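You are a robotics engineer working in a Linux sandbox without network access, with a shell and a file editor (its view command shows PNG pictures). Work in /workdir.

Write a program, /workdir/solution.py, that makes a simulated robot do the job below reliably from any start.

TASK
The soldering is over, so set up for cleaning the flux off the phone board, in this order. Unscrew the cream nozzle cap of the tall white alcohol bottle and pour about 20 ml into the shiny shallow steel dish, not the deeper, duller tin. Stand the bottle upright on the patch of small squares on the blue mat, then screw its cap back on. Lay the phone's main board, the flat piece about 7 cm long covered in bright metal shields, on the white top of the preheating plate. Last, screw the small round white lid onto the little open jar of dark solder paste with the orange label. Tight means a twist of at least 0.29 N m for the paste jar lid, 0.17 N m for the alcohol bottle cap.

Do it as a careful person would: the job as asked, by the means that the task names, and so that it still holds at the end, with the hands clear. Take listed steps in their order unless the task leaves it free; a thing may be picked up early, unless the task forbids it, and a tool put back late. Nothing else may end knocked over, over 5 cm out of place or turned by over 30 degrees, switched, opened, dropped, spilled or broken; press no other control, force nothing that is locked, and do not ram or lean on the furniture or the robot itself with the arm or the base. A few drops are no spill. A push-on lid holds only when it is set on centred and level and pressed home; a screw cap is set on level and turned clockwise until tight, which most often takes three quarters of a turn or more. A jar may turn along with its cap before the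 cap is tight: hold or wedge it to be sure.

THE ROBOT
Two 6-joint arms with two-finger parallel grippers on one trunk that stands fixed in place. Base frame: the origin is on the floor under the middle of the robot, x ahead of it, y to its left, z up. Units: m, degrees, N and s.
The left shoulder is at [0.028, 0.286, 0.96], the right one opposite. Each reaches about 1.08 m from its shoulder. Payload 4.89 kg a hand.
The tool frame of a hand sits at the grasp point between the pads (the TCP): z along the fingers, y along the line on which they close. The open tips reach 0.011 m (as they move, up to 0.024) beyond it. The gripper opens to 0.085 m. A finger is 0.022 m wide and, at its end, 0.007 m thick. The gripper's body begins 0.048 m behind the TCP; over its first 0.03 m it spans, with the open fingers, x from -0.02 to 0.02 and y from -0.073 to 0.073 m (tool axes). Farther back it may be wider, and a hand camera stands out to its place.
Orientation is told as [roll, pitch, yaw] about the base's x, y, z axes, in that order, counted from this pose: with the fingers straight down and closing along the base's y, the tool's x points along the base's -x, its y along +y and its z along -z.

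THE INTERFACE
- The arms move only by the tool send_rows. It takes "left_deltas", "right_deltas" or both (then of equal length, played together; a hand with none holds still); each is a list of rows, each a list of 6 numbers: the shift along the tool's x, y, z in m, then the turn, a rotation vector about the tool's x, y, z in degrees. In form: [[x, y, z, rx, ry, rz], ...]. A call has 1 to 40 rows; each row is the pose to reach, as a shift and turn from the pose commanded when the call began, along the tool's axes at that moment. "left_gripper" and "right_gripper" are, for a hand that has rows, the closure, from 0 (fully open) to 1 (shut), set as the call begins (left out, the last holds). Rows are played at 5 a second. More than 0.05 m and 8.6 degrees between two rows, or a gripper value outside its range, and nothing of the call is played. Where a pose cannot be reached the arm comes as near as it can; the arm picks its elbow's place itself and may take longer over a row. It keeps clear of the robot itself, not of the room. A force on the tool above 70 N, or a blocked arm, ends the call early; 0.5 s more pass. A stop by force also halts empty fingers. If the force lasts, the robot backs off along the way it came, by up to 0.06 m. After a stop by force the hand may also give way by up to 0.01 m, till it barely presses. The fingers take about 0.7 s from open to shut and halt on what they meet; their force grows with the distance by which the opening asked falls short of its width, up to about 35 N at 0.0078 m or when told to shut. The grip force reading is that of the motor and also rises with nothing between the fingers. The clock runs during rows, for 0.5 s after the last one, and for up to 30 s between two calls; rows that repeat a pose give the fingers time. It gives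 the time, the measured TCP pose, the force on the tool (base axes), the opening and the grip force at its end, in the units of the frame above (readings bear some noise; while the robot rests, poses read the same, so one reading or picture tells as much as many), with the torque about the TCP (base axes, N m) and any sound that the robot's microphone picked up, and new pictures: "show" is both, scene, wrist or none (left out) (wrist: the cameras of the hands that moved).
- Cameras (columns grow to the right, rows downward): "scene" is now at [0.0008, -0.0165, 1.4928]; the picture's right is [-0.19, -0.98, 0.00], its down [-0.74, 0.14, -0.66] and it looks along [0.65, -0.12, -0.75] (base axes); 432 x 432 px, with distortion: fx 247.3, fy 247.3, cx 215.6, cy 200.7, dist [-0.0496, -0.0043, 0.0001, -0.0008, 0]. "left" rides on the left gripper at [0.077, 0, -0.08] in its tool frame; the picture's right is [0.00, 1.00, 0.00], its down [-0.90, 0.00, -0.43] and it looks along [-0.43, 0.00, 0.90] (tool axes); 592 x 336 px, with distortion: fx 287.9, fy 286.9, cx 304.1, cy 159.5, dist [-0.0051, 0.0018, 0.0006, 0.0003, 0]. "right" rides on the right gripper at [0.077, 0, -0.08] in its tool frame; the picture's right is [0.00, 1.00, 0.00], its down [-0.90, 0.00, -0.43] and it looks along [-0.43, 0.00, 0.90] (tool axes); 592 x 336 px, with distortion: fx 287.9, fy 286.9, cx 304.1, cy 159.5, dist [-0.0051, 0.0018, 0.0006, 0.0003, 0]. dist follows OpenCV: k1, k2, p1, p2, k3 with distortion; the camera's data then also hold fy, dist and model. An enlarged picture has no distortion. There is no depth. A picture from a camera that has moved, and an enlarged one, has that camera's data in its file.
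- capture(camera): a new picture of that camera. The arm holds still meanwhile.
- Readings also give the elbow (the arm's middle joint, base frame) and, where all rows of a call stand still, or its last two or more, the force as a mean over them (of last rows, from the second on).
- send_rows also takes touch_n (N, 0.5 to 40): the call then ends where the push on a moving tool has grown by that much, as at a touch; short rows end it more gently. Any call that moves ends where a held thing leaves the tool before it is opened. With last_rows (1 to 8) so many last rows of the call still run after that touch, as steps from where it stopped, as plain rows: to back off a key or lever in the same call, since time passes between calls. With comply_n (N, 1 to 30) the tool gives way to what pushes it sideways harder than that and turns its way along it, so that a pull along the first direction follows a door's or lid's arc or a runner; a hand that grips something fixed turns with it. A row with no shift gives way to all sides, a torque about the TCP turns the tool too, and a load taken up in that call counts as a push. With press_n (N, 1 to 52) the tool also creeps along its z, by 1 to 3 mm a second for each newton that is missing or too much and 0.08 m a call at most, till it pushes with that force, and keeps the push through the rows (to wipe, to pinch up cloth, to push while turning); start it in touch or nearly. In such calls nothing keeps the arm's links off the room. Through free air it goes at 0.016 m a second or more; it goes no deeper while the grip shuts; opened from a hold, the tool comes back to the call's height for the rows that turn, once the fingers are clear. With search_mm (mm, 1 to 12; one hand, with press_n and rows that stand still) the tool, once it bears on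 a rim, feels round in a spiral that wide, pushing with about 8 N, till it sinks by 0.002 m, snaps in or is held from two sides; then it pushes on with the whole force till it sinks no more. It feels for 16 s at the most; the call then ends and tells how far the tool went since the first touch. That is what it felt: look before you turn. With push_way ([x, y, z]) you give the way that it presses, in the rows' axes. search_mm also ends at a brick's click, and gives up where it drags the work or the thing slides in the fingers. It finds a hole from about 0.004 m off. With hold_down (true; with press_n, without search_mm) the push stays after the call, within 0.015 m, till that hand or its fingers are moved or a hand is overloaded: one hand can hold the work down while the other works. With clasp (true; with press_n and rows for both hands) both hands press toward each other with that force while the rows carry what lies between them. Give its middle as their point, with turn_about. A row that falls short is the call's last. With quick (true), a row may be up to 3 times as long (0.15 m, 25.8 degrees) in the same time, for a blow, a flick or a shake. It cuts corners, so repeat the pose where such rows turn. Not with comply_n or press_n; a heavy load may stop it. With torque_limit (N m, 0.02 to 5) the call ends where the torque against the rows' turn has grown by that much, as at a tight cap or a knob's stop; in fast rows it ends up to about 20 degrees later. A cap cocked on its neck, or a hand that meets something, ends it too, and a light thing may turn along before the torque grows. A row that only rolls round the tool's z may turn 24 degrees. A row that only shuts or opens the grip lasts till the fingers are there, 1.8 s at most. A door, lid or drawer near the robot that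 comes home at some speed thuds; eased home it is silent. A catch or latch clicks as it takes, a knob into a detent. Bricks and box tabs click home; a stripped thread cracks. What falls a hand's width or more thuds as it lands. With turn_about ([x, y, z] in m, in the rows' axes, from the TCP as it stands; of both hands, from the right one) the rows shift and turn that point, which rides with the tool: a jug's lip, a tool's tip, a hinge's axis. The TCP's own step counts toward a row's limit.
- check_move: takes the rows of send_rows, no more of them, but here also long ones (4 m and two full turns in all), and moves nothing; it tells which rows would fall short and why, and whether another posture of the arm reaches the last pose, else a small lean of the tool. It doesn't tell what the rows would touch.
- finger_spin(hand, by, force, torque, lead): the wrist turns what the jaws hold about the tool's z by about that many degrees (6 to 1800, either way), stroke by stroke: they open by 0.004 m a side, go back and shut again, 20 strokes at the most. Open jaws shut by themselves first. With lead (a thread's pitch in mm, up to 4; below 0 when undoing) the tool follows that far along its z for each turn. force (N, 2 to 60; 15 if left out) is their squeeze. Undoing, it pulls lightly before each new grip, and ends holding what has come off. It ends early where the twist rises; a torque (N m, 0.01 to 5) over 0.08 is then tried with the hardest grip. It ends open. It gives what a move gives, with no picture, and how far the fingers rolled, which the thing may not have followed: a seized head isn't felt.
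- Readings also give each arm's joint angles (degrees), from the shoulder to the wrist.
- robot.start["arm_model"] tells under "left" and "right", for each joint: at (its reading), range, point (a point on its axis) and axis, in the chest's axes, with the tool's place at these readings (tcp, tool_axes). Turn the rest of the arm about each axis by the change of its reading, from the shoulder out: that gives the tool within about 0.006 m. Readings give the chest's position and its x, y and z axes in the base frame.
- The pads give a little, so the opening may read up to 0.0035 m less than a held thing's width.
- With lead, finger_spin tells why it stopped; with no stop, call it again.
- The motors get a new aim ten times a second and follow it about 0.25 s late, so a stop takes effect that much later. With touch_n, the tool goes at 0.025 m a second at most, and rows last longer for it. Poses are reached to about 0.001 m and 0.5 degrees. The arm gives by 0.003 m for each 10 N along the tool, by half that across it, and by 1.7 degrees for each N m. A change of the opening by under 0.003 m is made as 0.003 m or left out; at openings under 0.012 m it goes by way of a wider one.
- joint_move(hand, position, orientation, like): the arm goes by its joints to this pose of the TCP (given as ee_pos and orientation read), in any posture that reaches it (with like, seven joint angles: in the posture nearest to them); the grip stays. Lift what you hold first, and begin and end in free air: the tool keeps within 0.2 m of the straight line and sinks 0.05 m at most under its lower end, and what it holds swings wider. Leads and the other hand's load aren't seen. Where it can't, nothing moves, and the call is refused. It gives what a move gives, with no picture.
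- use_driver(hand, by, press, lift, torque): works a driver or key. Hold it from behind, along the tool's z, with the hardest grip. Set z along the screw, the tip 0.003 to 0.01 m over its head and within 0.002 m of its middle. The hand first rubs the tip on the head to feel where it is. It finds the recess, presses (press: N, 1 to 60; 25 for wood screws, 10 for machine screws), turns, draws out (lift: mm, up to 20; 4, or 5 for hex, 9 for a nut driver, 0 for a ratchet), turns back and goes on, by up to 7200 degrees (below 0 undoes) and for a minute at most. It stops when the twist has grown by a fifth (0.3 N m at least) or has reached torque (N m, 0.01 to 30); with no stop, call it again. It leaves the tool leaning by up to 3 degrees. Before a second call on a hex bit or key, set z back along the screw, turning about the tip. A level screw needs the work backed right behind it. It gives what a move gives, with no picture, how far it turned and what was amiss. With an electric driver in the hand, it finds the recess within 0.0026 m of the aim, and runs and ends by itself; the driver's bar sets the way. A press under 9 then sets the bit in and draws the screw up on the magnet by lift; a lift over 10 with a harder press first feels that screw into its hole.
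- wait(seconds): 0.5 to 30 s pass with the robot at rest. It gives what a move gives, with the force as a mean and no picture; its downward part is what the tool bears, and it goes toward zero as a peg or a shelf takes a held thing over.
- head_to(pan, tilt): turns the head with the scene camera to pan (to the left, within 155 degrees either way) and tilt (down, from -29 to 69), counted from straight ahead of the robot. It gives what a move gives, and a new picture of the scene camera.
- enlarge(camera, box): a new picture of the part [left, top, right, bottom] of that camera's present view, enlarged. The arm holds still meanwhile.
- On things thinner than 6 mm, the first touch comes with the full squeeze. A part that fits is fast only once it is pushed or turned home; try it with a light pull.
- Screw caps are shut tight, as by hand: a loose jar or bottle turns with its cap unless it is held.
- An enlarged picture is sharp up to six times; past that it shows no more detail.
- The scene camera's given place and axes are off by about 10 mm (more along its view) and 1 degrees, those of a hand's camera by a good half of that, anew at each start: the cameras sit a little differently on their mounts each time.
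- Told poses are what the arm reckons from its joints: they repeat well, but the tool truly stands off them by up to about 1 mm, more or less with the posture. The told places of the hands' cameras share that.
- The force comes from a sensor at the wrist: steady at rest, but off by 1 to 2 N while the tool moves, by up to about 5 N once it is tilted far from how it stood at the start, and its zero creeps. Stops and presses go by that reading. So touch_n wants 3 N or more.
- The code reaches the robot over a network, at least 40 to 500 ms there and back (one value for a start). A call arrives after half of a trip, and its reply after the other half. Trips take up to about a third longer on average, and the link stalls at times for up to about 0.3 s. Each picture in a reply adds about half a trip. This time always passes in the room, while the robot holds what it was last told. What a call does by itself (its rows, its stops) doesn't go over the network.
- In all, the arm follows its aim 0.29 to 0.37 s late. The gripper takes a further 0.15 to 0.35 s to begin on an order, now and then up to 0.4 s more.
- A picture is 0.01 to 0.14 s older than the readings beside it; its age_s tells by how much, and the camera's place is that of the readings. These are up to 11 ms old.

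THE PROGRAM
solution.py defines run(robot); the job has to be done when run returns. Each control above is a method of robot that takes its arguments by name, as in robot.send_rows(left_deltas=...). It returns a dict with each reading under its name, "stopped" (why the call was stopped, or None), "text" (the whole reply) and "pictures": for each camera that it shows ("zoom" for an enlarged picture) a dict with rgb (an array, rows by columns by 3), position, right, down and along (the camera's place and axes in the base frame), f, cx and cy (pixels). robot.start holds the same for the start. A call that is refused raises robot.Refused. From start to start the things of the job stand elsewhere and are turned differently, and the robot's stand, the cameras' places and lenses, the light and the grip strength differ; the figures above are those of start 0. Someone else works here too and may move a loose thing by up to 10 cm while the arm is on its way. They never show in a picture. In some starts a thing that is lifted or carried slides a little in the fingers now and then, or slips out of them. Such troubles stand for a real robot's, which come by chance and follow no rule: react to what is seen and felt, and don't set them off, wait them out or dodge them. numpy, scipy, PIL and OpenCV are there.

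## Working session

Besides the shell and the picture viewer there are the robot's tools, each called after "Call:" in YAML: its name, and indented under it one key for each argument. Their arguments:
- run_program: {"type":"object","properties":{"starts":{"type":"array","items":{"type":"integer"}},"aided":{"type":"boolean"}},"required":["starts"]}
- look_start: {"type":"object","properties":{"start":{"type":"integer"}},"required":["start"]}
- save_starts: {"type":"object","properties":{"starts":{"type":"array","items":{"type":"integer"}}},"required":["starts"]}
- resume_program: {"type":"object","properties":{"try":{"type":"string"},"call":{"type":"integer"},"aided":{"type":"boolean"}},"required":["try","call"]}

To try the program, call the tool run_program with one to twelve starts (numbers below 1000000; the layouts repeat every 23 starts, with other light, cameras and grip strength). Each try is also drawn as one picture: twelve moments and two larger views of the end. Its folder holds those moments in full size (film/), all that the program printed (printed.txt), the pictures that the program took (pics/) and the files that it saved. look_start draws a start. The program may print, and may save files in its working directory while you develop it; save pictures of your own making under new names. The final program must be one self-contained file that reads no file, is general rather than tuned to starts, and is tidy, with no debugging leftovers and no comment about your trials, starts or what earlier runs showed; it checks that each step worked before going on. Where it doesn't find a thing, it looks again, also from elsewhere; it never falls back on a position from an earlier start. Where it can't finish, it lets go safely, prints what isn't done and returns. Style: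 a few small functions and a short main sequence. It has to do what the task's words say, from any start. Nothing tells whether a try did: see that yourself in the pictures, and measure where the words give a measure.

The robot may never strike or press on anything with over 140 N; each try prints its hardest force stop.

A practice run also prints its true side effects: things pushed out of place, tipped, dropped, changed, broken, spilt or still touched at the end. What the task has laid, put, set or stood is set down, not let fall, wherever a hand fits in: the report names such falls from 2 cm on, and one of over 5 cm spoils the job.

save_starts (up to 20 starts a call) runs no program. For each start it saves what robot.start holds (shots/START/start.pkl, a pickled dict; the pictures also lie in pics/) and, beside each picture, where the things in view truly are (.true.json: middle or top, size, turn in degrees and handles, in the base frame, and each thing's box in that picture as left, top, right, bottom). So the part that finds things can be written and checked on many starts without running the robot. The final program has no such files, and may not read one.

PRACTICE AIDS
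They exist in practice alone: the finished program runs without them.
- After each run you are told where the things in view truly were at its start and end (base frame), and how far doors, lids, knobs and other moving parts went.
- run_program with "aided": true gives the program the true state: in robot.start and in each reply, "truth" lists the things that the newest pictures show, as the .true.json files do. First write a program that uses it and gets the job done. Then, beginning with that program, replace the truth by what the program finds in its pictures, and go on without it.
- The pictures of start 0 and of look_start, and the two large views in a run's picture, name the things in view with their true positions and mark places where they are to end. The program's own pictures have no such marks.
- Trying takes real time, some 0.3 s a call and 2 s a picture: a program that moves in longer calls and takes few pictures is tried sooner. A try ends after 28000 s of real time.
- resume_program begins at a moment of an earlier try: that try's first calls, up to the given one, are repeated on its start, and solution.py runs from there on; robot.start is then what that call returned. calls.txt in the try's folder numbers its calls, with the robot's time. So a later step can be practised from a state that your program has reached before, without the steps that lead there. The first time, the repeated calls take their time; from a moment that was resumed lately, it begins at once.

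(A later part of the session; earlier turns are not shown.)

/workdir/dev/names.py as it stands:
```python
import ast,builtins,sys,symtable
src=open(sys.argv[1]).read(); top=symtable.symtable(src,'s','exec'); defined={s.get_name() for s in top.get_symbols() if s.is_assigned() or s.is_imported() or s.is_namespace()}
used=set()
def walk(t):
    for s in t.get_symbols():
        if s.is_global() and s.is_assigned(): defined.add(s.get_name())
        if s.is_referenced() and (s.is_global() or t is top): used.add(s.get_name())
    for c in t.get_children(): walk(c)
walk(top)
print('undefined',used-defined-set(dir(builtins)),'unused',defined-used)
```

```bash
cd /workdir/dev && cat mk.sh && wc -l sol.py && sed -n 1,330p sol.py
```

```text
#!/bin/bash
cd /workdir/dev; cat sol.py harness.py "$@" > /workdir/solution.py; python -c "import sys; sys.path.insert(0,'/workdir'); import solution"
python /workdir/dev/names.py /workdir/solution.py
956 sol.py
"""Sets a repair bench up for cleaning the flux off a phone board.

Units are metres and degrees, in the base frame. A hand's attitude is its bearing (the way its
camera side faces, and its fingers when they are not upright) and its dip (of the fingers below
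level). Things are found by fitting their outlines to the pictures of the hand cameras.
"""
import itertools
from collections import namedtuple
from contextlib import suppress
from functools import partial

import cv2
import numpy as np
from scipy.spatial.transform import Rotation

X, Y, Z = np.eye(3)
TABLE, MAT, PLATE = 0.750, 0.753, 0.829
CRUISE = 0.95
DOWN, SIDEWAYS = 90, 24
BOTTLE_WIDTH, CAP_WIDTH, BOARD_WIDTH, LID_WIDTH, JAR_WIDTH = 0.038, 0.0245, 0.0385, 0.0355, 0.033
MOUTH_HEIGHT, LID_GRIP = 0.106, 0.049
CAP_TWIST, LID_TWIST = 0.17, 0.29
DOSE, ML_PER_METRE, ML_PER_DEGREE = 20, 3420, 3.5


class Trouble(Exception):
    """A step did not work."""


class Setback(Trouble):
    """A thing has slipped or been moved; the step can be begun anew."""


def check(condition, complaint, trouble=Trouble):
    if not condition:
        raise trouble(complaint)


def persist(step, *arguments):
    for _ in range(3):
        with suppress(Setback):
            return step(*arguments)
    return step(*arguments)


# ---------------------------------------------------------------- geometry

def at(place, z):
    return np.array([place[0], place[1], z])


def apart(a, b):
    """The level distance between two places, or from the nearest of several places to one."""
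    return np.linalg.norm((a - b)[..., :2], axis=-1).min()


def heading(bearing):
    angle = np.radians(bearing)
    return np.stack([np.cos(angle), np.sin(angle), 0 * angle], -1)


def bearing_of(way):
    return np.degrees(np.arctan2(way[1], way[0]))


def tool_axes(orientation):
    return Rotation.from_euler('xyz', orientation, degrees=True).as_matrix() * [-1, 1, -1]


def hand_axes(bearing, dip):
    return tool_axes([0, 90 - dip, bearing - 180])


# ---------------------------------------------------------------- seeing

CAMERA_PLACE = np.array([0.077, 0, -0.08])
CAMERA_AXES = np.array([[0, 1, 0], [-0.9026, 0, -0.4305], [-0.4305, 0, 0.9026]])
LIGHT, RED, BLUE = np.array([[1 / 3, 1 / 3, 1 / 3], [1, -1, 0], [0, -1, 1]])
ROUND = heading(np.arange(0, 360, 10))


class View:
    """A hand camera's picture, read at points of the room."""

    def __init__(self, picture, tool, mount=np.zeros(6), white=200):
        self.picture, self.tool = picture, tool
        axes = tool[1] @ Rotation.from_rotvec(-mount[3:]).as_matrix()
        self.eye = tool[0] + axes @ (CAMERA_PLACE - mount[:3])
        self.axes = CAMERA_AXES @ axes.T
        self.rgb = cv2.GaussianBlur(np.float32(picture['rgb'] / white), (0, 0), 0.8)

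    def pixel_size(self, point):
        return np.linalg.norm(point - self.eye) / self.picture['f']

    def pixels(self, points):
        lens = self.picture
        seen = (points - self.eye) @ self.axes.T
        x, y = (np.clip(seen[..., i] / np.maximum(seen[..., 2], 1e-3), -2, 2) for i in (0, 1))
        k1, k2, p1, p2, _ = lens.get('dist', np.zeros(5))
        r2 = x * x + y * y
        scale = 1 + r2 * (k1 + r2 * k2) + 2 * (p1 * y + p2 * x)
        return (lens['f'] * (x * scale + p2 * r2) + lens['cx'],
                lens.get('fy', lens['f']) * (y * scale + p1 * r2) + lens['cy'])

    def colour(self, points):
        u, v = (np.float32(a).reshape(-1, points.shape[-2]) for a in self.pixels(points))
        return cv2.remap(self.rgb, u, v, cv2.INTER_LINEAR, borderValue=[np.nan] * 3).reshape(points.shape)

    def step(self, points, outward):
        """The colour inside an outline less the colour outside it."""
        return np.nan_to_num(self.colour(points - outward) - self.colour(points + outward))

    def shade(self, points):
        """Mean lightness, redness and blueness of each set of points."""
        rgb = self.colour(points).mean(1)
        light = rgb @ LIGHT
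        return light, rgb @ RED / (light + 0.03), rgb @ BLUE / (light + 0.03)

    def ring(self, places, radius, top, bottom=None):
        """The outline of an upright cylinder, or a level circle, over each place."""
        centres = places[:, None, :3]
        far = ((centres - self.eye) * ROUND).sum(-1, keepdims=True) > -radius
        return centres + radius * ROUND + np.where(far, top, top if bottom is None else bottom) * Z


def soft(x, scale):
    return x / np.hypot(x, scale)


def ramp(x, zero, one):
    return np.nan_to_num(np.clip((x - zero) / (one - zero), 0, 1))


def polygon(lines, places, spacing):
    """Points and outward normals along lines of clockwise corners (mm), laid at each [x, y, z, turn]."""
    sides = [(np.array(a), np.subtract(b, a)) for corners in lines for a, b in zip(corners, corners[1:])]
    marks = np.array([(a + t * d, [-d[1], d[0]] / np.hypot(*d)) for a, d in sides
                      for t in np.linspace(0, 1, int(np.hypot(*d) / spacing) + 2)[1:-1]])
    turned = marks @ np.stack([heading(places[:, 3]), heading(places[:, 3] + 90)], 1)[:, None]
    return places[:, None, :3] + turned[:, :, 0] / 1000, turned[:, :, 1]


def creamy(view, points):
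    """The share of each set of points that has the colour of the nozzle cap."""
    light, red, blue = view.shade(points[:, None])
    return (ramp(light, 0.3, 0.45) * ramp(np.abs(blue + 0.085), 0.06, 0.035) * ramp(np.abs(red), 0.09, 0.05)).mean(1)


def like_cap(view, places, gap, base=0):
    """The cream collar and nozzle of the upright cap."""
    places = places[:, :3] + base * Z
    edge = soft(-view.step(view.ring(places, 0.0122, 0.013, 0), max(gap, 0.001) * ROUND) @ BLUE, 0.02).mean(1)
    return edge * creamy(view, view.ring(places, 0.007, 0.011)) * creamy(view, view.ring(places, 0.001, 0.032))


def like_fallen_cap(view, places, gap):
    """The cap on its side, with its collar at the place and its nozzle toward the turn."""
    axis = 0.934 * heading(places[:, 3:]) - 0.358 * Z
    along = np.r_[-6:7:2, 11:34:4][:, None] / 1000
    radius = np.where(along < 0.007, 0.0122, 0.0088 - 0.193 * along)
    spine = places[:, None, :3] + 0.0137 * Z + along * axis
    side = np.cross(axis, spine - view.eye)
    side /= np.linalg.norm(side, axis=-1, keepdims=True)
    edges = [-view.step(spine + radius * way, max(gap, 0.001) * way) @ BLUE for way in (side, -side)]
    return soft(np.array(edges), 0.02).mean(2).min(0) * creamy(view, (spine + radius * Z)[:, 2:])


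def like_mouth(view, places, gap):
    """The thin bright rim of the open bottle."""
    inner, rim, outer = (view.colour(view.ring(places, 0.009 + side * max(gap, 0.001), MOUTH_HEIGHT)) @ LIGHT
                         for side in (-1, 0, 1))
    return np.nan_to_num(soft(rim - inner, 0.05) + soft(rim - outer, 0.05)).mean(1) / 2


def like_dish(view, places, gap):
    """A wide, low rim round a steel-blue floor."""
    rim = view.ring(places, 0.0352, 0.028)
    across, along = (np.abs(view.step(rim, gap * way) @ LIGHT) for way in (ROUND, np.cross(Z, ROUND)))
    _, red, blue = view.shade(view.ring(places, 0.014, 0.017))
    return soft(across - along, 0.08).mean(1) * ramp(-red, 0.005, 0.025) * ramp(blue - red, 0.3, 0.2)


def like_jar(view, places, gap):
    """Dark paste inside a white rim."""
    paste, rim = (view.colour(view.ring(places, r, 0.031)) for r in (0.0137 - gap, 0.0137 + min(gap, 0.001)))
    light, _, _ = view.shade(view.ring(places, 0.008, 0.031))
    return soft(np.nan_to_num(rim - paste) @ X, 0.25).mean(1) * ramp(light, 0.5, 0.3)


def like_lid(view, places, gap, top=0.007):
    """A round thing with a white top on the blue mat."""
    edge = soft(view.step(view.ring(places, 0.0177, top, 0), gap * ROUND) @ RED, 0.15).mean(1)
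    light, red, _ = view.shade(view.ring(places, 0.009, top))
    return edge * ramp(light, 0.5, 0.7) * ramp(np.abs(red), 0.15, 0.08)


def like_board(view, places, gap):
    """The dark parts of the board: its tabs and what lies between the shields."""
    points, outward = polygon([
        [(-17.8, -26), (-17.8, 0.8), (7, 0.8), (7, 11), (19.3, 10.8), (18.8, -6.3), (5, -6.3), (5, -24.5),
         (13.8, -26), (13.8, -31), (-14, -29.5)],
        [(7.3, 19.3), (7.3, 28.3), (19.3, 26.7), (18.8, 19.3), (7.3, 19.3)],
        [(-19.5, 25.3), (-19.5, 31), (-12.5, 31), (-12.5, 25)]], places, 4)
    return soft(-view.step(points + 0.0015 * Z, gap * outward) @ Z, 0.2).mean(1)


def like_patch(view, places, gap):
    """The end of the blue mat that bears the patch of small squares."""
    points, outward = polygon([[(147, 60), (147, -60), (-143, -60), (-143, 60)]], places, 15)
    return soft(-view.step(points, gap * outward) @ RED, 0.1).mean(1)


def like_plate(view, places, gap):
    """The white top of the preheating plate."""
    points, outward = polygon([[(-58, -98), (-58, 98), (58, 98), (58, -98), (-58, -98)]], places, 15)
    light, _, _ = view.shade(view.ring(places, 0.045, 0))
    return soft(view.step(points, gap * outward) @ LIGHT, 0.05).mean(1) * ramp(light, 0.6, 0.8)


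Kind = namedtuple('Kind', 'like level enough turns spacing', defaults=[(0,), 0.004])
KINDS = {
    'patch': Kind(like_patch, MAT, 0.4),
    'lid': Kind(like_lid, MAT, 0.48),
    'jar': Kind(like_jar, MAT, 0.55),
    'closed jar': Kind(partial(like_lid, top=0.033), MAT, 0.48),
    'cap': Kind(like_cap, MAT, 0.6),
    'fallen cap': Kind(like_fallen_cap, MAT, 0.6, range(0, 360, 15)),
    'bottle': Kind(partial(like_cap, base=0.095), TABLE, 0.58),
    'mouth': Kind(like_mouth, TABLE, 0.45, spacing=0.002),
    'dish': Kind(like_dish, TABLE, 0.5),
    'board': Kind(like_board, TABLE, 0.5, range(0, 360, 15)),
    'plate': Kind(like_plate, PLATE, 0.55),
}


def climb(score, guess, basis, steps):
    """Improves a guess on ever finer grids along the rows of basis."""
    grid = np.array(list(itertools.product(range(-3, 4), repeat=len(basis)))) @ basis
    for step in steps:
        tries = guess + grid * step
        scores = score(tries, step)
        guess = tries[np.argmax(scores)]
    return guess, scores.max()


def search(kind, views, centre, span):
    """The [x, y, z, turn] within span of centre where the two best views agree most, and how well."""
    def score(places, step):
        parts = np.array_split(places, len(places) // 4000 + 1)
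        each = [np.concatenate([kind.like(view, part, max(step, 0.0005, 1.2 * view.pixel_size(centre)))
                                for part in parts]) for view in views]
        return np.sort(each, 0)[-2:].mean(0)

    turning = len(kind.turns) > 1
    spacing = kind.spacing if turning else min(kind.spacing, span / 5)
    shifts = np.arange(-span, span, spacing)
    places = np.array(list(itertools.product(shifts, shifts, [0], kind.turns))) + np.r_[centre, 0]
    scores = score(places, 0.75 * spacing)
    basis = np.diag([1, 1, 0, 2000])[[0, 1, 3] if turning else [0, 1]]
    found = []
    for _ in range(4):
        guess = places[np.argmax(scores)]
        scores[np.linalg.norm((places - guess) * [1, 1, 0, 0.0003], axis=1) < 2.5 * spacing] = -1
        found.append(climb(score, guess, basis, spacing * np.array([0.38, 0.18, 0.08, 0.03])))
    return max(found, key=lambda result: result[1])


def fit_mount(views):
    """How the camera sits on its mount (shift and turn), from the outline of the open fingers."""
    edges = [([10, 43.5, 9.3], [10, 48.5, 9.3], [0.8, 0, 0.6]), ([11, 49.3, 3], [11, 49.3, 7], Y),
             ([-4, 42.5, 11], [5, 42.5, 11], -Y), ([-10.5, 42.5, -12], [-10.5, 42.5, 3], -Y)]
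    points = np.concatenate([np.linspace(a, b, 6) / 1000 for a, b, _ in edges])
    normals = np.repeat([normal for _, _, normal in edges], 6, axis=0)
    points, normals = (np.concatenate([a, a * [1, -1, 1]]) for a in (points, normals))
    tcp, axes = views[0].tool
    brightest = View(dict(views[0].picture, rgb=np.max([view.picture['rgb'] for view in views], 0)), (tcp, axes))

    def score(mounts, step):
        moved = points + mounts[:, None, :3] + np.cross(mounts[:, None, 3:], points)
        return soft(-brightest.step(tcp + moved @ axes.T, max(step, 0.0005) * normals @ axes.T) @ LIGHT, 0.2).mean(1)

    basis = np.array([[0.8, 0, 0.6, 0, 0, 0], [0, 1, 0, 0, 0, 0], [-1.2, 0, 1.6, 0, 0, 0], [0, 0, 0, -3, 0, 4]])
    return climb(score, np.zeros(6), basis, 0.004 * 0.7 ** np.arange(12))[0]


def fit_white(views):
    """The colour in which a camera shows the white bench."""
    rgb = np.concatenate([view.picture['rgb'][::4, ::4].reshape(-1, 3) for view in views]) + 1.0
    grey = rgb[(rgb.max(1) < 245) & (rgb.max(1) < 1.25 * rgb.min(1))]
    white = grey[grey[:, 1] > np.percentile(grey[:, 1], 70)]
    return np.median(white[:, 1]) * np.median(white / white[:, 1:2], 0)


def liquid_level(view, dish):
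    """The height up to which the alcohol tints the far wall of the dish."""
    heights = np.arange(0.005, 0.024, 0.0001)[:, None, None]
    wall = heading(bearing_of(dish - view.eye) + np.r_[-45:-10, 10:45])
    _, red, blue = view.shade(dish + wall * (0.0318 + 0.085 * heights) + heights * Z)
    fall = np.convolve(blue - red, np.repeat([-1, 0, 1], [12, 1, 12]), 'valid')
    return heights.ravel()[12 + np.argmax(fall)]


# ---------------------------------------------------------------- moving

class Link:
    """The robot, with its latest readings and the pose that each hand was last told."""

    def __init__(self, robot):
        self.robot, self.readings = robot, dict(robot.start)
        self.told = {hand: self.pose(hand) for hand in ('left', 'right')}

    def pose(self, hand):
        return np.array(self.readings[f'{hand}_ee_pos']), tool_axes(self.readings[f'{hand}_orientation'])

    def arrived(self, hand):
        shift, turn = (np.linalg.norm(told - read) for told, read in zip(self.told[hand], self.pose(hand)))
        return shift < 0.006 and turn < 0.08

    def call(self, control, **arguments):
        reply = getattr(self.robot, control)(**arguments)
        self.readings.update(reply)
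        return reply

    def resume(self, hand):
        """A stop leaves both hands wherever their loads have bent them to, so the idle one is sent back."""
        idle = 'left' if hand == 'right' else 'right'
        self.told[hand] = self.pose(hand)
        if self.readings['stopped']:
            kept, self.told[idle] = self.told[idle], self.pose(idle)
            self.play(idle, [kept])
```

```bash
cd /workdir/dev && sed -n 330,680p sol.py
```

```text
            self.play(idle, [kept])

    def play(self, hand, poses, **options):
        """Plays poses as rows; true if a touch that was asked for ended them."""
        origin, axes = self.told[hand]
        rows = [np.r_[axes.T @ (place - origin), Rotation.from_matrix(axes.T @ turned).as_rotvec(degrees=True)].tolist()
                for place, turned in poses]
        stopped = self.call('send_rows', **{f'{hand}_deltas': rows}, **options)['stopped']
        if not stopped:
            self.told[hand] = poses[-1]
            if not self.arrived(hand):
                self.call('wait', seconds=1)
            check(self.arrived(hand), f'the {hand} arm fell short')
            return False
        self.resume(hand)
        if 'left the tool' in stopped:
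            raise Setback(stopped)
        check('as much as was asked' in stopped, stopped)
        return True


class Arm:
    """One arm with its gripper and camera."""

    def __init__(self, link, hand):
        self.link, self.hand = link, hand
        self.side = 1 if hand == 'left' else -1
        self.mount, self.white = np.zeros(6), 200
        self.last_grasp = None

    def read(self, name):
        return np.array(self.link.readings[f'{self.hand}_{name}'])

    @property
    def place(self):
        return self.link.told[self.hand][0]

    @property
    def bearing(self):
        lowest = -25 if self.hand == 'left' else 5
        return (bearing_of(self.link.told[self.hand][1][:, 1]) + 90 - lowest) % 360 + lowest

    @property
    def dip(self):
        up, _, along = self.link.told[self.hand][1][2]
        return np.degrees(np.arctan2(-along, up))

    def side_bearing(self, place):
        """The bearing at which the arm reaches a place from the side with its wrist high and straight."""
        way = place[:2] - [0.06, 0.42 * self.side]
        swing = np.degrees(np.arccos(min(1, 0.355 / np.hypot(*way))))
        if self.hand == 'left':
            return bearing_of(way) - swing + 360
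        return max(bearing_of(way) + swing - 15, 180 - 200 * place[0])

    def follow(self, poses, **options):
        return self.link.play(self.hand, poses, **options)

    def move(self, place=None, bearing=None, dip=None, pace=0.04, swing=7, **options):
        """Goes straight, by at most pace and swing a row; what is left out stays as it is."""
        start = np.r_[self.place, self.bearing, self.dip]
        end = np.r_[self.place if place is None else place, self.bearing if bearing is None else bearing,
                    self.dip if dip is None else dip]
        rows = int(max(np.linalg.norm((end - start)[:3]) / pace, np.linalg.norm((end - start)[3:]) / swing)) + 1
        poses = [(pose[:3], hand_axes(*pose[3:])) for pose in np.linspace(start, end, rows + 1)[1:]]
        return any(self.follow(poses[first:first + 40], **options) for first in range(0, rows, 40))

    def lift_to(self, z, pace=0.02):
        if z > self.place[2] + 0.001:
            self.move(at(self.place, z), pace=pace)

    def travel(self, place, bearing=None, dip=None, pace=0.04):
        """Goes up, across and, feeling its way, down."""
        self.lift_to(place[2])
        above = at(place, self.place[2])
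        self.move(above, bearing, dip, pace)
        if self.move(place, pace=0.01, touch_n=10):
            self.move(above)
            raise Setback(f'the {self.hand} hand has met something on its way down')

    def touch_down(self, expected):
        """Lowers the hand till it bears; gives how far above the expected height that is."""
        if not self.move(at(self.place, expected + 0.01), pace=0.005, touch_n=5):
            self.move(at(self.place, expected - 0.012), pace=0.001, touch_n=4)
        return self.place[2] - expected

    def feel_in(self):
        """Feels round with a held cap till it has sunk over the neck, and ends in a light touch."""
        start = self.place
        self.link.call('send_rows', **{f'{self.hand}_deltas': [[0] * 6] * 3}, press_n=6, search_mm=5)
        self.link.resume(self.hand)
        check(self.move(self.place - 0.006 * Z, pace=0.001, touch_n=3), 'the cap does not bear on the neck')
        self.move(at(start, self.place[2]))

    def withdraw(self):
        """Opens the fingers and draws the hand back along them."""
        self.grip(min(self.read('grip_width') + 0.022, 0.085))
        self.move(self.place - 0.085 * hand_axes(self.bearing, self.dip)[:, 2], pace=0.015)

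    def park(self):
        self.lift_to(CRUISE)
        self.move([0.52, 0.38 * self.side, 1.04], 180, DOWN)

    def grip(self, width):
        self.follow([self.link.told[self.hand]], **{f'{self.hand}_gripper': float(1 - width / 0.085)})

    def holds(self, width=None):
        """Whether the fingers squeeze a thing, of that width if one is given."""
        opening = self.read('grip_width')
        return self.read('finger_force') > 5 and (opening > 0.005 if width is None else abs(opening - width) < 0.002)

    def check_hold(self, width=None):
        check(self.holds(width), f'the {self.hand} hand has no proper hold', Setback)

    def grasp(self, width, squeeze=0.012):
        self.last_grasp = self.place, self.bearing, self.dip
        self.grip(width - squeeze)
        self.check_hold(width)

    def look(self, box=None):
        """A view from the hand's camera, of an enlarged part if a box is given."""
        if box is None:
            picture = self.link.call('capture', camera=self.hand)['pictures'][self.hand]
        else:
            picture = self.link.call('enlarge', camera=self.hand, box=box)['pictures']['zoom']
        return View(picture, self.link.pose(self.hand), self.mount, self.white)

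    def look_from(self, place, bearing=None, dip=None):
        self.move(place, bearing, dip)
        self.move()
        return self.look()

    def look_about(self, place):
        self.lift_to(CRUISE)
        return [self.look_from(at(place, 1.02) + 0.06 * heading(way)) for way in range(0, 360, 90)]


# ---------------------------------------------------------------- finding things

class Bench:
    """The two arms, and where each thing was last seen."""

    def __init__(self, robot):
        link = Link(robot)
        self.left, self.right = Arm(link, 'left'), Arm(link, 'right')
        self.places, self.turns = {}, {}
        self.arm_offset, self.first_level = np.zeros(3), None

    def ground(self, place):
        """The place set down on the mat or on the bare bench, whichever is under it."""
        x, y, _ = place - self.places['patch']
        return at(place, MAT if abs(x) < 0.145 and y > -0.06 else TABLE)

    def spot(self, name, views, centre, span, ease=1):
        """Notes the thing's place if the views show it near centre."""
        kind = KINDS[name]
        found, score = search(kind, views, centre, span)
        if score < ease * kind.enough:
            return False
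        self.places[name], self.turns[name] = found[:3], found[3]
        return True

    def survey(self, arm, names):
        """Calibrates an arm's camera and finds the things on its half of the bench."""
        views = []
        stations = [(0.5, 0.2, 90), (0.52, 0.18, 70), (0.5, 0.02, 70), (0.52, 0, 90), (0.62, 0.04, 110), (0.64, 0.16, 110)]
        for bearing in (180, 140, 220):
            views += [arm.look_from([x, y * arm.side, 1.04], bearing, dip) for x, y, dip in stations]
            arm.mount, arm.white = fit_mount(views), fit_white(views)
            views = [View(view.picture, view.tool, arm.mount, arm.white) for view in views]
            names = [name for name in names if not self.spot(
                name, views, np.array([0.8 if name == 'plate' else 0.55, 0.11 * arm.side, KINDS[name].level]), 0.2)]
            if not names:
                break
        arm.park()
        check(not names, f'not found: {", ".join(names)}')

    def find(self, arm, name):
        """Finds a thing again from where the hand is, else from several places higher up."""
        last, views = self.places[name], [arm.look()]
        if not (self.spot(name, views, last, 0.012) or self.spot(name, views, last, 0.13)):
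            check(self.spot(name, arm.look_about(arm.place), last, 0.2), f'the {name} is not to be seen')
        self.places[name] = self.ground(self.places[name])
        return self.places[name]

    def approach(self, arm, name, bearing, dip, stations):
        """Brings the hand to a thing by stations (back, up), following it if it has been moved."""
        def station(back, up):
            return self.places[name] - back * heading(bearing()) + up * Z

        def arrives(back, up):
            bumped = arm.move(station(back, up), bearing(), pace=0.01, touch_n=10)
            return not bumped and self.spot(name, [arm.look()], self.places[name], 0.008, ease=0.7)

        for _ in range(5):
            expected, first = self.places[name], station(*stations[0])
            if apart(np.linspace(arm.place, first), self.places['bottle']) < 0.085:
                arm.lift_to(0.92)
            arm.travel(first, bearing(), dip)
            if apart(self.find(arm, name), expected) > 0.015:
                continue
            if all(arrives(*stop) for stop in stations[1:]):
                arm.move(station(*stations[-1]), bearing())
                return self.places[name]
        raise Trouble(f'the hand could not get to the {name}')


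# ---------------------------------------------------------------- threads

def unscrew(arm, width, middle):
    """Turns a cap off stroke by stroke, till a light pull lifts it."""
    for _ in range(10):
        arm.grasp(width)
        arm.move(arm.place + 0.0007 * Z, middle + 45, swing=6)
        seat = arm.place
        if not arm.move(seat + 0.008 * Z, pace=0.001, touch_n=4):
            return
        arm.move(seat)
        arm.grip(width + 0.009)
        arm.move(bearing=middle - 45)
    raise Trouble('the cap does not come off')


def regrip(arm, width, bearing, height=None):
    arm.move(at(arm.place, arm.read('ee_pos')[2]))
    arm.grip(width + 0.009)
    arm.move(at(arm.place, height or arm.place[2]), bearing)
    arm.grasp(width)


def screw(arm, width, sweep, strokes, twist, height=None):
    """Turns a cap down in strokes, up to a twist; gives the twist reached and the turn made."""
    first, slack, felt, turned = arm.bearing, arm.read('torque')[2], 0, 0
    for stroke in range(strokes):
        if stroke:
            regrip(arm, width, first, height)
        while arm.bearing > first - sweep + 1 and felt < twist:
            step = min(15 if felt < 0.08 else 5, arm.bearing - first + sweep)
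            arm.move(at(arm.place, arm.read('ee_pos')[2] - 0.002), arm.bearing - step, swing=5)
            felt, turned = max(felt, arm.read('torque')[2] - slack), turned + step
        if felt >= twist:
            break
    return felt, turned


# ---------------------------------------------------------------- the job

def take_bottle(bench, name='bottle'):
    right = bench.right
    right.grip(0.065)
    bench.approach(right, name, lambda: right.side_bearing(bench.places[name]), SIDEWAYS,
                   [(0.1, 0.17), (0.07, 0.09), (0.008, 0.056)])
    right.grasp(BOTTLE_WIDTH)


def unscrew_cap(bench):
    left, right = bench.left, bench.right
    left.grip(CAP_WIDTH + 0.012)
    bottle = bench.approach(left, 'bottle', lambda: right.bearing - 45, DOWN, [(0, 0.22), (0, 0.165), (0, 0.12)])
    with suppress(Setback):
        unscrew(left, CAP_WIDTH, right.bearing)
    with suppress(Setback):
        left.travel(at(bottle + 0.12 * heading(right.bearing), 0.97))
    check(bench.spot('mouth', [right.look()], bottle, 0.006), 'the bottle does not look open', Setback)
    bench.arm_offset = bottle - bench.places['mouth']


def stand_cap_up(bench):
    """Lays the fallen cap where the bottle first stood, facing away from the arm, and then tips it upright."""
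    left, spot = bench.left, bench.places['bottle']
    facing = left.side_bearing(spot)
    for back, first_dip, last_dip in [(0, DOWN, DOWN), (-0.006, 120, 35)]:
        left.grip(CAP_WIDTH + 0.008)
        cap = bench.approach(left, 'fallen cap', lambda: (bench.turns['fallen cap'] - 120) % 180 + 120, first_dip,
                             [(back, 0.12), (back, 0.07)])
        left.move(at(left.place, cap[2] + 0.026), pace=0.01, touch_n=10)
        left.grasp(CAP_WIDTH, squeeze=0.005)
        left.travel(spot + 0.075 * Z, (facing + left.bearing - bench.turns['fallen cap']) % 360, last_dip)
        left.touch_down(spot[2] + 0.024)
        left.grip(CAP_WIDTH + 0.012)
        bench.places['fallen cap'] = bench.places['cap'] = spot
        bench.turns['fallen cap'] = facing


def fetch_cap(bench):
    """Takes the bottle out of the way, looks for the cap on the clear part of the bench, and picks it up."""
    left, right = bench.left, bench.right
    clear, aside = bench.places['patch'] - 0.07 * Y, at(bench.places['bottle'] - 0.22 * Y, TABLE + 0.12)
    left.grip(0.085)
    left.park()
    right.travel(aside, right.side_bearing(aside), SIDEWAYS, pace=0.025)
    views = left.look_about(clear + 0.1 * Y) + left.look_about(clear - 0.08 * Y)
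    if bench.spot('fallen cap', views, clear, 0.2):
        stand_cap_up(bench)
    else:
        check(bench.spot('cap', views, clear, 0.2), 'the cap has fallen and is not to be seen')
    left.grip(CAP_WIDTH + 0.012)
    cap = bench.approach(left, 'cap', lambda: 180, DOWN, [(0, 0.125), (0, 0.07)])
    left.move(cap + 0.0275 * Z, pace=0.01, touch_n=10)
    left.grasp(CAP_WIDTH)


def regain(bench):
    """Takes up the open bottle or its cap again if it has slipped from the fingers."""
    left, right = bench.left, bench.right
    if not right.holds(BOTTLE_WIDTH):
        bench.places['mouth'] = bench.ground(right.place)
        take_bottle(bench, 'mouth')
    if not left.holds():
        fetch_cap(bench)


def bottle_foot(arm):
    """Where the foot of the upright bottle is, in tool axes: it may have slid in the fingers."""
    arm.check_hold(BOTTLE_WIDTH)
    upright = hand_axes(0, SIDEWAYS)
    view = View(arm.look().picture, (np.zeros(3), upright), arm.mount, arm.white)
    fits = [search(KINDS['mouth'], [view], np.array([0.008, 0, -drop]), 0.012) for drop in np.arange(0.05, 0.09, 0.002)]
    foot, score = max(fits, key=lambda fit: fit[1])
    check(score > KINDS['mouth'].enough, 'the bottle does not sit right in the fingers')
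    return upright.T @ foot[:3]


def pouring_pose(dish, foot, bearing, tilt):
    """The hand's pose that tips the bottle by tilt with its lip over the dish and its body clear of the rim."""
    lip = foot + hand_axes(0, SIDEWAYS).T @ [0.009, 0, MOUTH_HEIGHT]
    rise = max(MOUTH_HEIGHT * np.cos(np.radians(tilt)), 0) + 0.0105 * np.sin(np.radians(tilt))
    axes = hand_axes(bearing, SIDEWAYS + tilt)
    return dish - 0.008 * heading(bearing) + (0.047 + rise) * Z - axes @ lip, axes


def tip_bottle(arm, dish, foot, tilt, rest=0):
    now = arm.dip - SIDEWAYS
    poses = [pouring_pose(dish, foot, arm.bearing, step) for step in np.linspace(now, tilt, int(abs(tilt - now) / 6) + 3)]
    arm.follow(poses + poses[-1:] * rest)


def line_up(bench):
    """Brings the bottle over the dish and the left camera beside it; gives the dish, the foot and the dish's box."""
    left, right = bench.left, bench.right
    for _ in range(4):
        dish = bench.places['dish']
        bearing = left.side_bearing(dish + 0.2 * Y)
        left.travel(at(dish - 0.21 * heading(bearing), 0.97), bearing, SIDEWAYS)
        bearing = right.side_bearing(dish)
        right.lift_to(TABLE + 0.1)
        right.travel(pouring_pose(dish, bottle_foot(right), bearing, 0)[0], bearing, pace=0.025)
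        left.move(at(left.place, 0.835), pace=0.025)
        foot = bottle_foot(right)
        tip_bottle(right, dish, foot, 40)
        seen = bench.find(left, 'dish')
```

```bash
cd /workdir/dev && sed -n 680,1100p sol.py; cat harness.py
```

```text
        seen = bench.find(left, 'dish')
        if apart(seen, dish) < 0.02 and left.place[2] < 0.9:
            u, v = left.look().pixels(seen + 0.02 * Z + 0.045 * np.r_[ROUND + 0.25 * Z, ROUND])
            return dish, foot, [int(u.min()), max(int(v.min()), 0), int(u.max()), int(v.max())]
        tip_bottle(right, dish, foot, 0)
    raise Trouble('the bottle could not be brought over the dish')


def pour(bench):
    """Tips the bottle in ever smaller steps till the level in the dish has risen by the dose."""
    left, right = bench.left, bench.right
    regain(bench)
    (dish, foot, box), tilt, poured = line_up(bench), 50, 0
    try:
        while tilt < 112:
            view = left.look(box)
            check(bench.spot('dish', [view], bench.places['dish'], 0.008, ease=0.7), 'the dish has moved', Setback)
            level = liquid_level(view, bench.places['dish'])
            bench.first_level = bench.first_level or level
            poured = (level - bench.first_level) * ML_PER_METRE
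            if poured > DOSE - 1.5:
                break
            tilt += np.clip((DOSE - poured) / ML_PER_DEGREE, 0.5, 3)
            tip_bottle(right, dish, foot, tilt, rest=12)
    finally:
        tip_bottle(right, dish, foot, 0)
    check(poured > 0.8 * DOSE, f'only about {poured:.0f} ml went into the dish')


def stand_bottle(bench):
    """Stands the bottle where the patch leaves the hands most room, and holds it there."""
    left, right = bench.left, bench.right
    patch = bench.places['patch']
    regain(bench)
    left.lift_to(CRUISE)
    right.lift_to(MAT + 0.1)
    left.look_from(at(patch + 0.05 * Y, 0.98), 90, DOWN)
    others = np.array([bench.find(left, 'jar'), bench.find(left, 'lid'), bench.places['board']])
    left.move(at(patch + 0.12 * Y, 0.98))
    spots = [patch + [x, -0.018, 0] for x in np.linspace(-0.058, 0.058, 21)]
    spot = max(spots, key=lambda s: min(0.11, apart(others, s)) - 0.05 * apart(s, patch))
    bearing = right.side_bearing(spot)
    axes = hand_axes(bearing, SIDEWAYS)
    right.travel(spot + 0.045 * Z - axes @ bottle_foot(right), bearing, pace=0.025)
    if abs(right.touch_down((spot - axes @ bottle_foot(right))[2])) > 0.006:
        right.travel(at(spot - 0.12 * Y, MAT + 0.1), pace=0.025)
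        raise Setback('the bottle does not come down on the patch')
    right.grip(BOTTLE_WIDTH + 0.008)
    check(bench.spot('mouth', [right.look()], spot, 0.025), 'the bottle does not stand by itself', Setback)
    right.move(bench.places['mouth'] - 0.008 * heading(bearing) + 0.056 * Z, pace=0.008)
    right.grasp(BOTTLE_WIDTH)
    check(bench.spot('mouth', [right.look()], bench.places['mouth'], 0.008), 'the bottle leans', Setback)
    check(apart(bench.places['mouth'], spot) < 0.007, 'the bottle stands off its spot', Setback)


def cap_bottle(bench):
    left, right = bench.left, bench.right
    if not left.holds():
        stand_bottle(bench)
    bottle = bench.places['mouth'] + bench.arm_offset
    left.travel(bottle + 0.15 * Z, right.bearing + 45, DOWN)
    left.check_hold()
    left.touch_down(bottle[2] + 0.124)
    left.feel_in()
    regrip(left, CAP_WIDTH, right.bearing + 45, bottle[2] + 0.1225)
    twist, turned = screw(left, CAP_WIDTH, sweep=90, strokes=7, twist=1.6 * CAP_TWIST)
    if twist < 1.15 * CAP_TWIST or turned < 150:
        unscrew(left, CAP_WIDTH, right.bearing)
        raise Setback('the cap does not screw down tight')
    left.grip(0.04)
    left.park()
    right.withdraw()
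    check(bench.spot('bottle', [right.look()], bottle, 0.008), 'the bottle does not stand with its cap on')
    right.lift_to(CRUISE)


def free_lane(bench):
    """Where the board can be slid sideways to, and on to the front edge from, well clear of the dish."""
    board, patch = bench.places['board'], bench.places['patch']

    def merit(corner):
        way = np.r_[np.linspace(board, corner), np.linspace(corner, corner - 0.3 * X)]
        return min(apart(way, bench.places['dish']), 0.08) - 0.01 * apart(corner, board)

    return max((np.array([board[0], patch[1] - y, TABLE]) for y in np.arange(0.12, 0.34, 0.005)), key=merit)


def feel_edge(bench):
    """How far ahead the front edge of the bench is, felt with the fingers."""
    right = bench.right
    right.grip(0.048)
    right.travel(np.array([bench.places['patch'][0] - 0.18, free_lane(bench)[1], TABLE + 0.012]), 180, DOWN)
    check(right.move(right.place + 0.035 * X, pace=0.002, touch_n=4), 'the edge of the bench is not to be felt')
    edge = right.place[0] + 0.011
    right.move(right.place - 0.01 * X)
    return edge


def slide_board(bench, edge):
    """Slides the board, too thin to be lifted off the bench, till its wide end stands out over the edge."""
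    right = bench.right
    for _ in range(10):
        right.grip(0.048)
        board = bench.approach(right, 'board', lambda: (bench.turns['board'] - 60) % 180 + 150, DOWN,
                               [(0, 0.11), (0, 0.06), (0, 0.032)])
        bearing = right.bearing + (240 - bench.turns['board']) % 360 - 150
        if abs(board[0] - edge - 0.013) < 0.003 and abs(bearing - right.bearing) < 6:
            return board
        corner = free_lane(bench)
        if abs(right.touch_down(board[2] + 0.021)) < 0.004:
            with suppress(Setback):
                right.move(right.place + 0.001 * Z)
                right.grip(BOARD_WIDTH + 0.004)
                right.grip(BOARD_WIDTH - 0.0008)
                right.move(bearing=min(bearing, 335), swing=5)
                for goal in [corner, [edge + 0.013, corner[1]]] * int(bearing < 335):
                    right.move(at(goal, right.place[2]), pace=0.008)
            bench.places['board'] = at(right.place, TABLE)
    raise Trouble('the board does not slide to the edge')


def carry_board(bench, edge):
    """Takes the board by the end that stands out over the edge and lays it on the plate."""
    right, plate = bench.right, bench.places['plate']
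    board = slide_board(bench, edge)
    right.travel(np.array([edge - 0.0135, board[1], TABLE + 0.014]), 180)
    right.grasp(BOARD_WIDTH, squeeze=0.006)
    right.lift_to(TABLE + 0.033, pace=0.007)
    right.move(right.place + [0.02, 0, 0.025], pace=0.015)
    right.check_hold()
    right.travel(plate + 0.08 * Z, dip=105, pace=0.03)
    right.check_hold()
    right.move(plate + [-0.025, 0, 0.036], dip=82, pace=0.01)
    right.touch_down(plate[2] + 0.024)


def lay_board(bench):
    right, plate = bench.right, bench.places['plate']
    edge = feel_edge(bench)
    for _ in range(4):
        with suppress(Setback):
            carry_board(bench, edge)
        bench.places['board'] = at(np.minimum(right.place, plate + [-0.22, 1, 0]), TABLE)
        right.grip(0.055)
        right.lift_to(CRUISE)
        if bench.spot('board', [right.look_from(at(plate, CRUISE), 180, DOWN)], plate, 0.035):
            return right.park()
    raise Trouble('the board is not on the plate')


def off_bottle(bench, name):
    """A bearing at which the left hand, over a thing, turns its camera and its fingers away from the bottle."""
    return np.clip((bearing_of(bench.places[name] - bench.places['bottle']) + 30) % 360 - 30, 20, 280)


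def start_lid(bench):
    """Sets the lid on the jar and turns it till its thread holds, so that the jar comes up with it."""
    left = bench.left
    if not left.holds():
        left.grip(LID_WIDTH + 0.012)
        bench.approach(left, 'lid', lambda: off_bottle(bench, 'lid'), DOWN, [(0, 0.19), (0, 0.07), (0, 0.0242)])
        left.grasp(LID_WIDTH, squeeze=0.003)
    for miss in (0, 0, 0.002, -0.002, 0.004, -0.004):
        jar = bench.approach(left, 'jar', lambda: off_bottle(bench, 'jar') + 15, DOWN, [(0.006, 0.105)] * 2)
        left.check_hold(LID_WIDTH)
        left.move(at(jar + miss * heading(left.bearing), left.place[2]))
        if abs(left.touch_down(jar[2] + 0.051)) < 0.006:
            left.grasp(LID_WIDTH)
            screw(left, LID_WIDTH, sweep=30, strokes=6, twist=LID_TWIST, height=jar[2] + LID_GRIP)
            with suppress(Setback):
                left.lift_to(jar[2] + 0.095, pace=0.008)
                left.move(left.place - 0.006 * heading(left.bearing))
            if not bench.spot('jar', [left.look()], jar, 0.012, ease=0.7):
                return
    raise Trouble('the lid does not take on the jar')


def retake_jar(bench):
    """Picks the jar up by its lid again and brings it back over its place."""
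    left = bench.left
    bench.places['closed jar'] = bench.ground(left.place)
    left.grip(LID_WIDTH + 0.012)
    jar = bench.approach(left, 'closed jar', lambda: off_bottle(bench, 'closed jar'), DOWN, [(0, 0.19), (0, 0.1)])
    left.travel(jar + LID_GRIP * Z)
    left.grasp(LID_WIDTH)
    left.lift_to(CRUISE)
    left.travel(at(bench.places['jar'], jar[2] + 0.095), off_bottle(bench, 'jar'), pace=0.02)


def way_past_bottle(bench):
    """The way from the jar's place to one that the right arm can reach clear of the bottle and the plate."""
    jar, bottle, patch = (bench.places[name] for name in ('jar', 'bottle', 'patch'))
    along, nearer = heading(bench.right.side_bearing(jar) + np.array([6, 96]))
    gap = (jar - bottle) @ nearer
    side = -1 if gap < 0 and bottle[0] < patch[0] + 0.008 else 1
    detour = [bottle + 0.11 * along] if side * gap < 0 else []
    return [jar, *detour, jar + (0.11 * side - gap) * nearer]


def hold_jar(bench):
    """Takes the jar, which hangs from its lid in the left hand, in the right hand as well."""
    left, right = bench.left, bench.right
    right.withdraw()
    right.park()
    if not left.holds():
        retake_jar(bench)
    for place in way_past_bottle(bench)[1:]:
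        left.move(at(place, left.place[2]), pace=0.02)
    bearing = right.side_bearing(left.place) + 6
    left.move(bearing=bearing + 40)
    right.grip(JAR_WIDTH + 0.022)
    right.travel(left.place - 0.1 * heading(bearing) - 0.01 * Z, bearing, 22)
    right.move(left.place - 0.011 * heading(bearing) - 0.043 * Z, pace=0.012, touch_n=10)
    right.grasp(JAR_WIDTH)


def tighten_lid(bench):
    left, right = bench.left, bench.right
    right.check_hold(JAR_WIDTH)
    if not left.holds(LID_WIDTH):
        regrip(left, LID_WIDTH, right.bearing + 40, left.place[2] - 0.004)
    twist, _ = screw(left, LID_WIDTH, sweep=80, strokes=7, twist=1.4 * LID_TWIST)
    check(twist > 1.15 * LID_TWIST, 'the lid does not get tight')
    regrip(left, LID_WIDTH, right.bearing + 40)


def stand_jar(bench):
    """Stands the jar back in its place, turned back by as much as the lid dragged it round."""
    left, right, jar = bench.left, bench.right, bench.places['jar']
    right.withdraw()
    right.park()
    if left.holds():
        left.move(bearing=off_bottle(bench, 'jar') + 20)
        for place in way_past_bottle(bench)[-2::-1]:
            left.move(at(place, left.place[2]), pace=0.02)
    else:
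        retake_jar(bench)
    check(abs(left.touch_down(jar[2] + LID_GRIP)) < 0.008, 'the jar does not come down on the mat')
    left.grip(LID_WIDTH + 0.012)
    check(bench.spot('closed jar', [left.look_from(left.place + 0.06 * Z)], jar, 0.01), 'the jar does not look closed')
    left.park()


def look_round(bench):
    bench.left.park()
    bench.right.park()
    bench.survey(bench.left, ['patch', 'lid', 'jar'])
    bench.survey(bench.right, ['bottle', 'dish', 'board', 'plate'])


def let_go(arm):
    """Sets what the hand carries down where it took it, and takes the hand away."""
    if arm.holds() and not arm.move(arm.place - 0.005 * Z, pace=0.001, touch_n=4):
        place, bearing, dip = arm.last_grasp
        if apart(arm.place, place) > 0.01:
            arm.move(arm.place + 0.04 * Z, dip=dip)
            arm.travel(at(place, CRUISE), bearing)
        arm.move(at(arm.place, TABLE + 0.014), pace=0.005, touch_n=5)
        check(arm.place[2] < place[2] + 0.02, 'the hand has met something on the way down')
    arm.withdraw()
    arm.park()


def run(robot):
    bench = Bench(robot)
    steps = [look_round, take_bottle, unscrew_cap, pour, stand_bottle, cap_bottle, lay_board,
             start_lid, hold_jar, tighten_lid, stand_jar]
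    for done, step in enumerate(steps):
        try:
            persist(step, bench)
        except (Trouble, robot.Refused) as trouble:
            print(f'Stopped: {trouble}. Not done:', ', '.join(rest.__name__.replace('_', ' ') for rest in steps[done:]))
            for arm in sorted((bench.right, bench.left), key=Arm.holds):
                with suppress(Trouble, robot.Refused):
                    let_go(arm)
            return
    print('The bench is set up.')


# ======== development harness (not part of the solution)
import pickle as _pk, sys as _sys, time as _time, traceback as _tb
_run, _search, _level, _mount, _white = run, search, liquid_level, fit_mount, fit_white
_LOG = []
def _where():
    f, names = _sys._getframe(2), []
    while f:
        if f.f_globals is globals() and not f.f_code.co_name.startswith(('_', '<')) and f.f_code.co_name not in ('call', 'run', 'follow'): names.append(f'{f.f_code.co_name}:{f.f_lineno}')
        f = f.f_back
    return names[::-1]
class _Proxy:
    n = 0
    def __init__(s, robot): s.r = robot; s.start = robot.start; s.Refused = robot.Refused
    def __getattr__(s, name):
        def _call(**k):
            rep = getattr(s.r, name)(**k); _Proxy.n += 1
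            for p in (rep.get('pictures') or {}).values(): p['n'] = _Proxy.n
            _LOG.append(dict(kind='call', n=_Proxy.n, name=name, where=_where(), args={a: (v[-1], len(v)) if a.endswith('deltas') else v for a, v in k.items()},
                             extra=[l for l in rep['text'].split('\n') if not l.startswith(('left_', 'right_', 'chest', 'head', 't:', 'truth'))],
                             **{a: v for a, v in rep.items() if a not in ('pictures', 'text')}))
            return rep
        return _call
def search(kind, views, centre, span):
    t = _time.process_time(); found, score = _search(kind, views, centre, span)
    _LOG.append(dict(kind='search', n=_Proxy.n, name=[k for k, v in KINDS.items() if v is kind][0], where=_where(), views=[(v.picture.get('n'), v.tool) for v in views], centre=centre, span=span, found=found, score=score, cpu=_time.process_time() - t))
    return found, score
def _logged(kind, f):
    def _g(*a):
        v = f(*a); _LOG.append(dict(kind=kind, n=_Proxy.n, value=v)); return v
    return _g
liquid_level, fit_mount, fit_white = _logged('level', _level), _logged('mount', _mount), _logged('white', _white)
_let_go = let_go
def let_go(arm):
    if arm.hand == 'right':
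        print('AT', _Proxy.n, [f'{f.name}:{f.lineno}' for f in _tb.extract_tb(_sys.exc_info()[2])][1:])
        _LOG.append(dict(kind='exc', n=_Proxy.n, value=_tb.format_exc()))
    _let_go(arm)
def run(robot):
    try: _run(_Proxy(robot))
    except Exception as e:
        print('EXC', repr(e)[:150], [f'{f.name}:{f.lineno}' for f in _tb.extract_tb(e.__traceback__)][2:])
        _LOG.append(dict(kind='exc', n=_Proxy.n, value=_tb.format_exc()))
    _pk.dump(_LOG, open('log.pkl', 'wb'))
```

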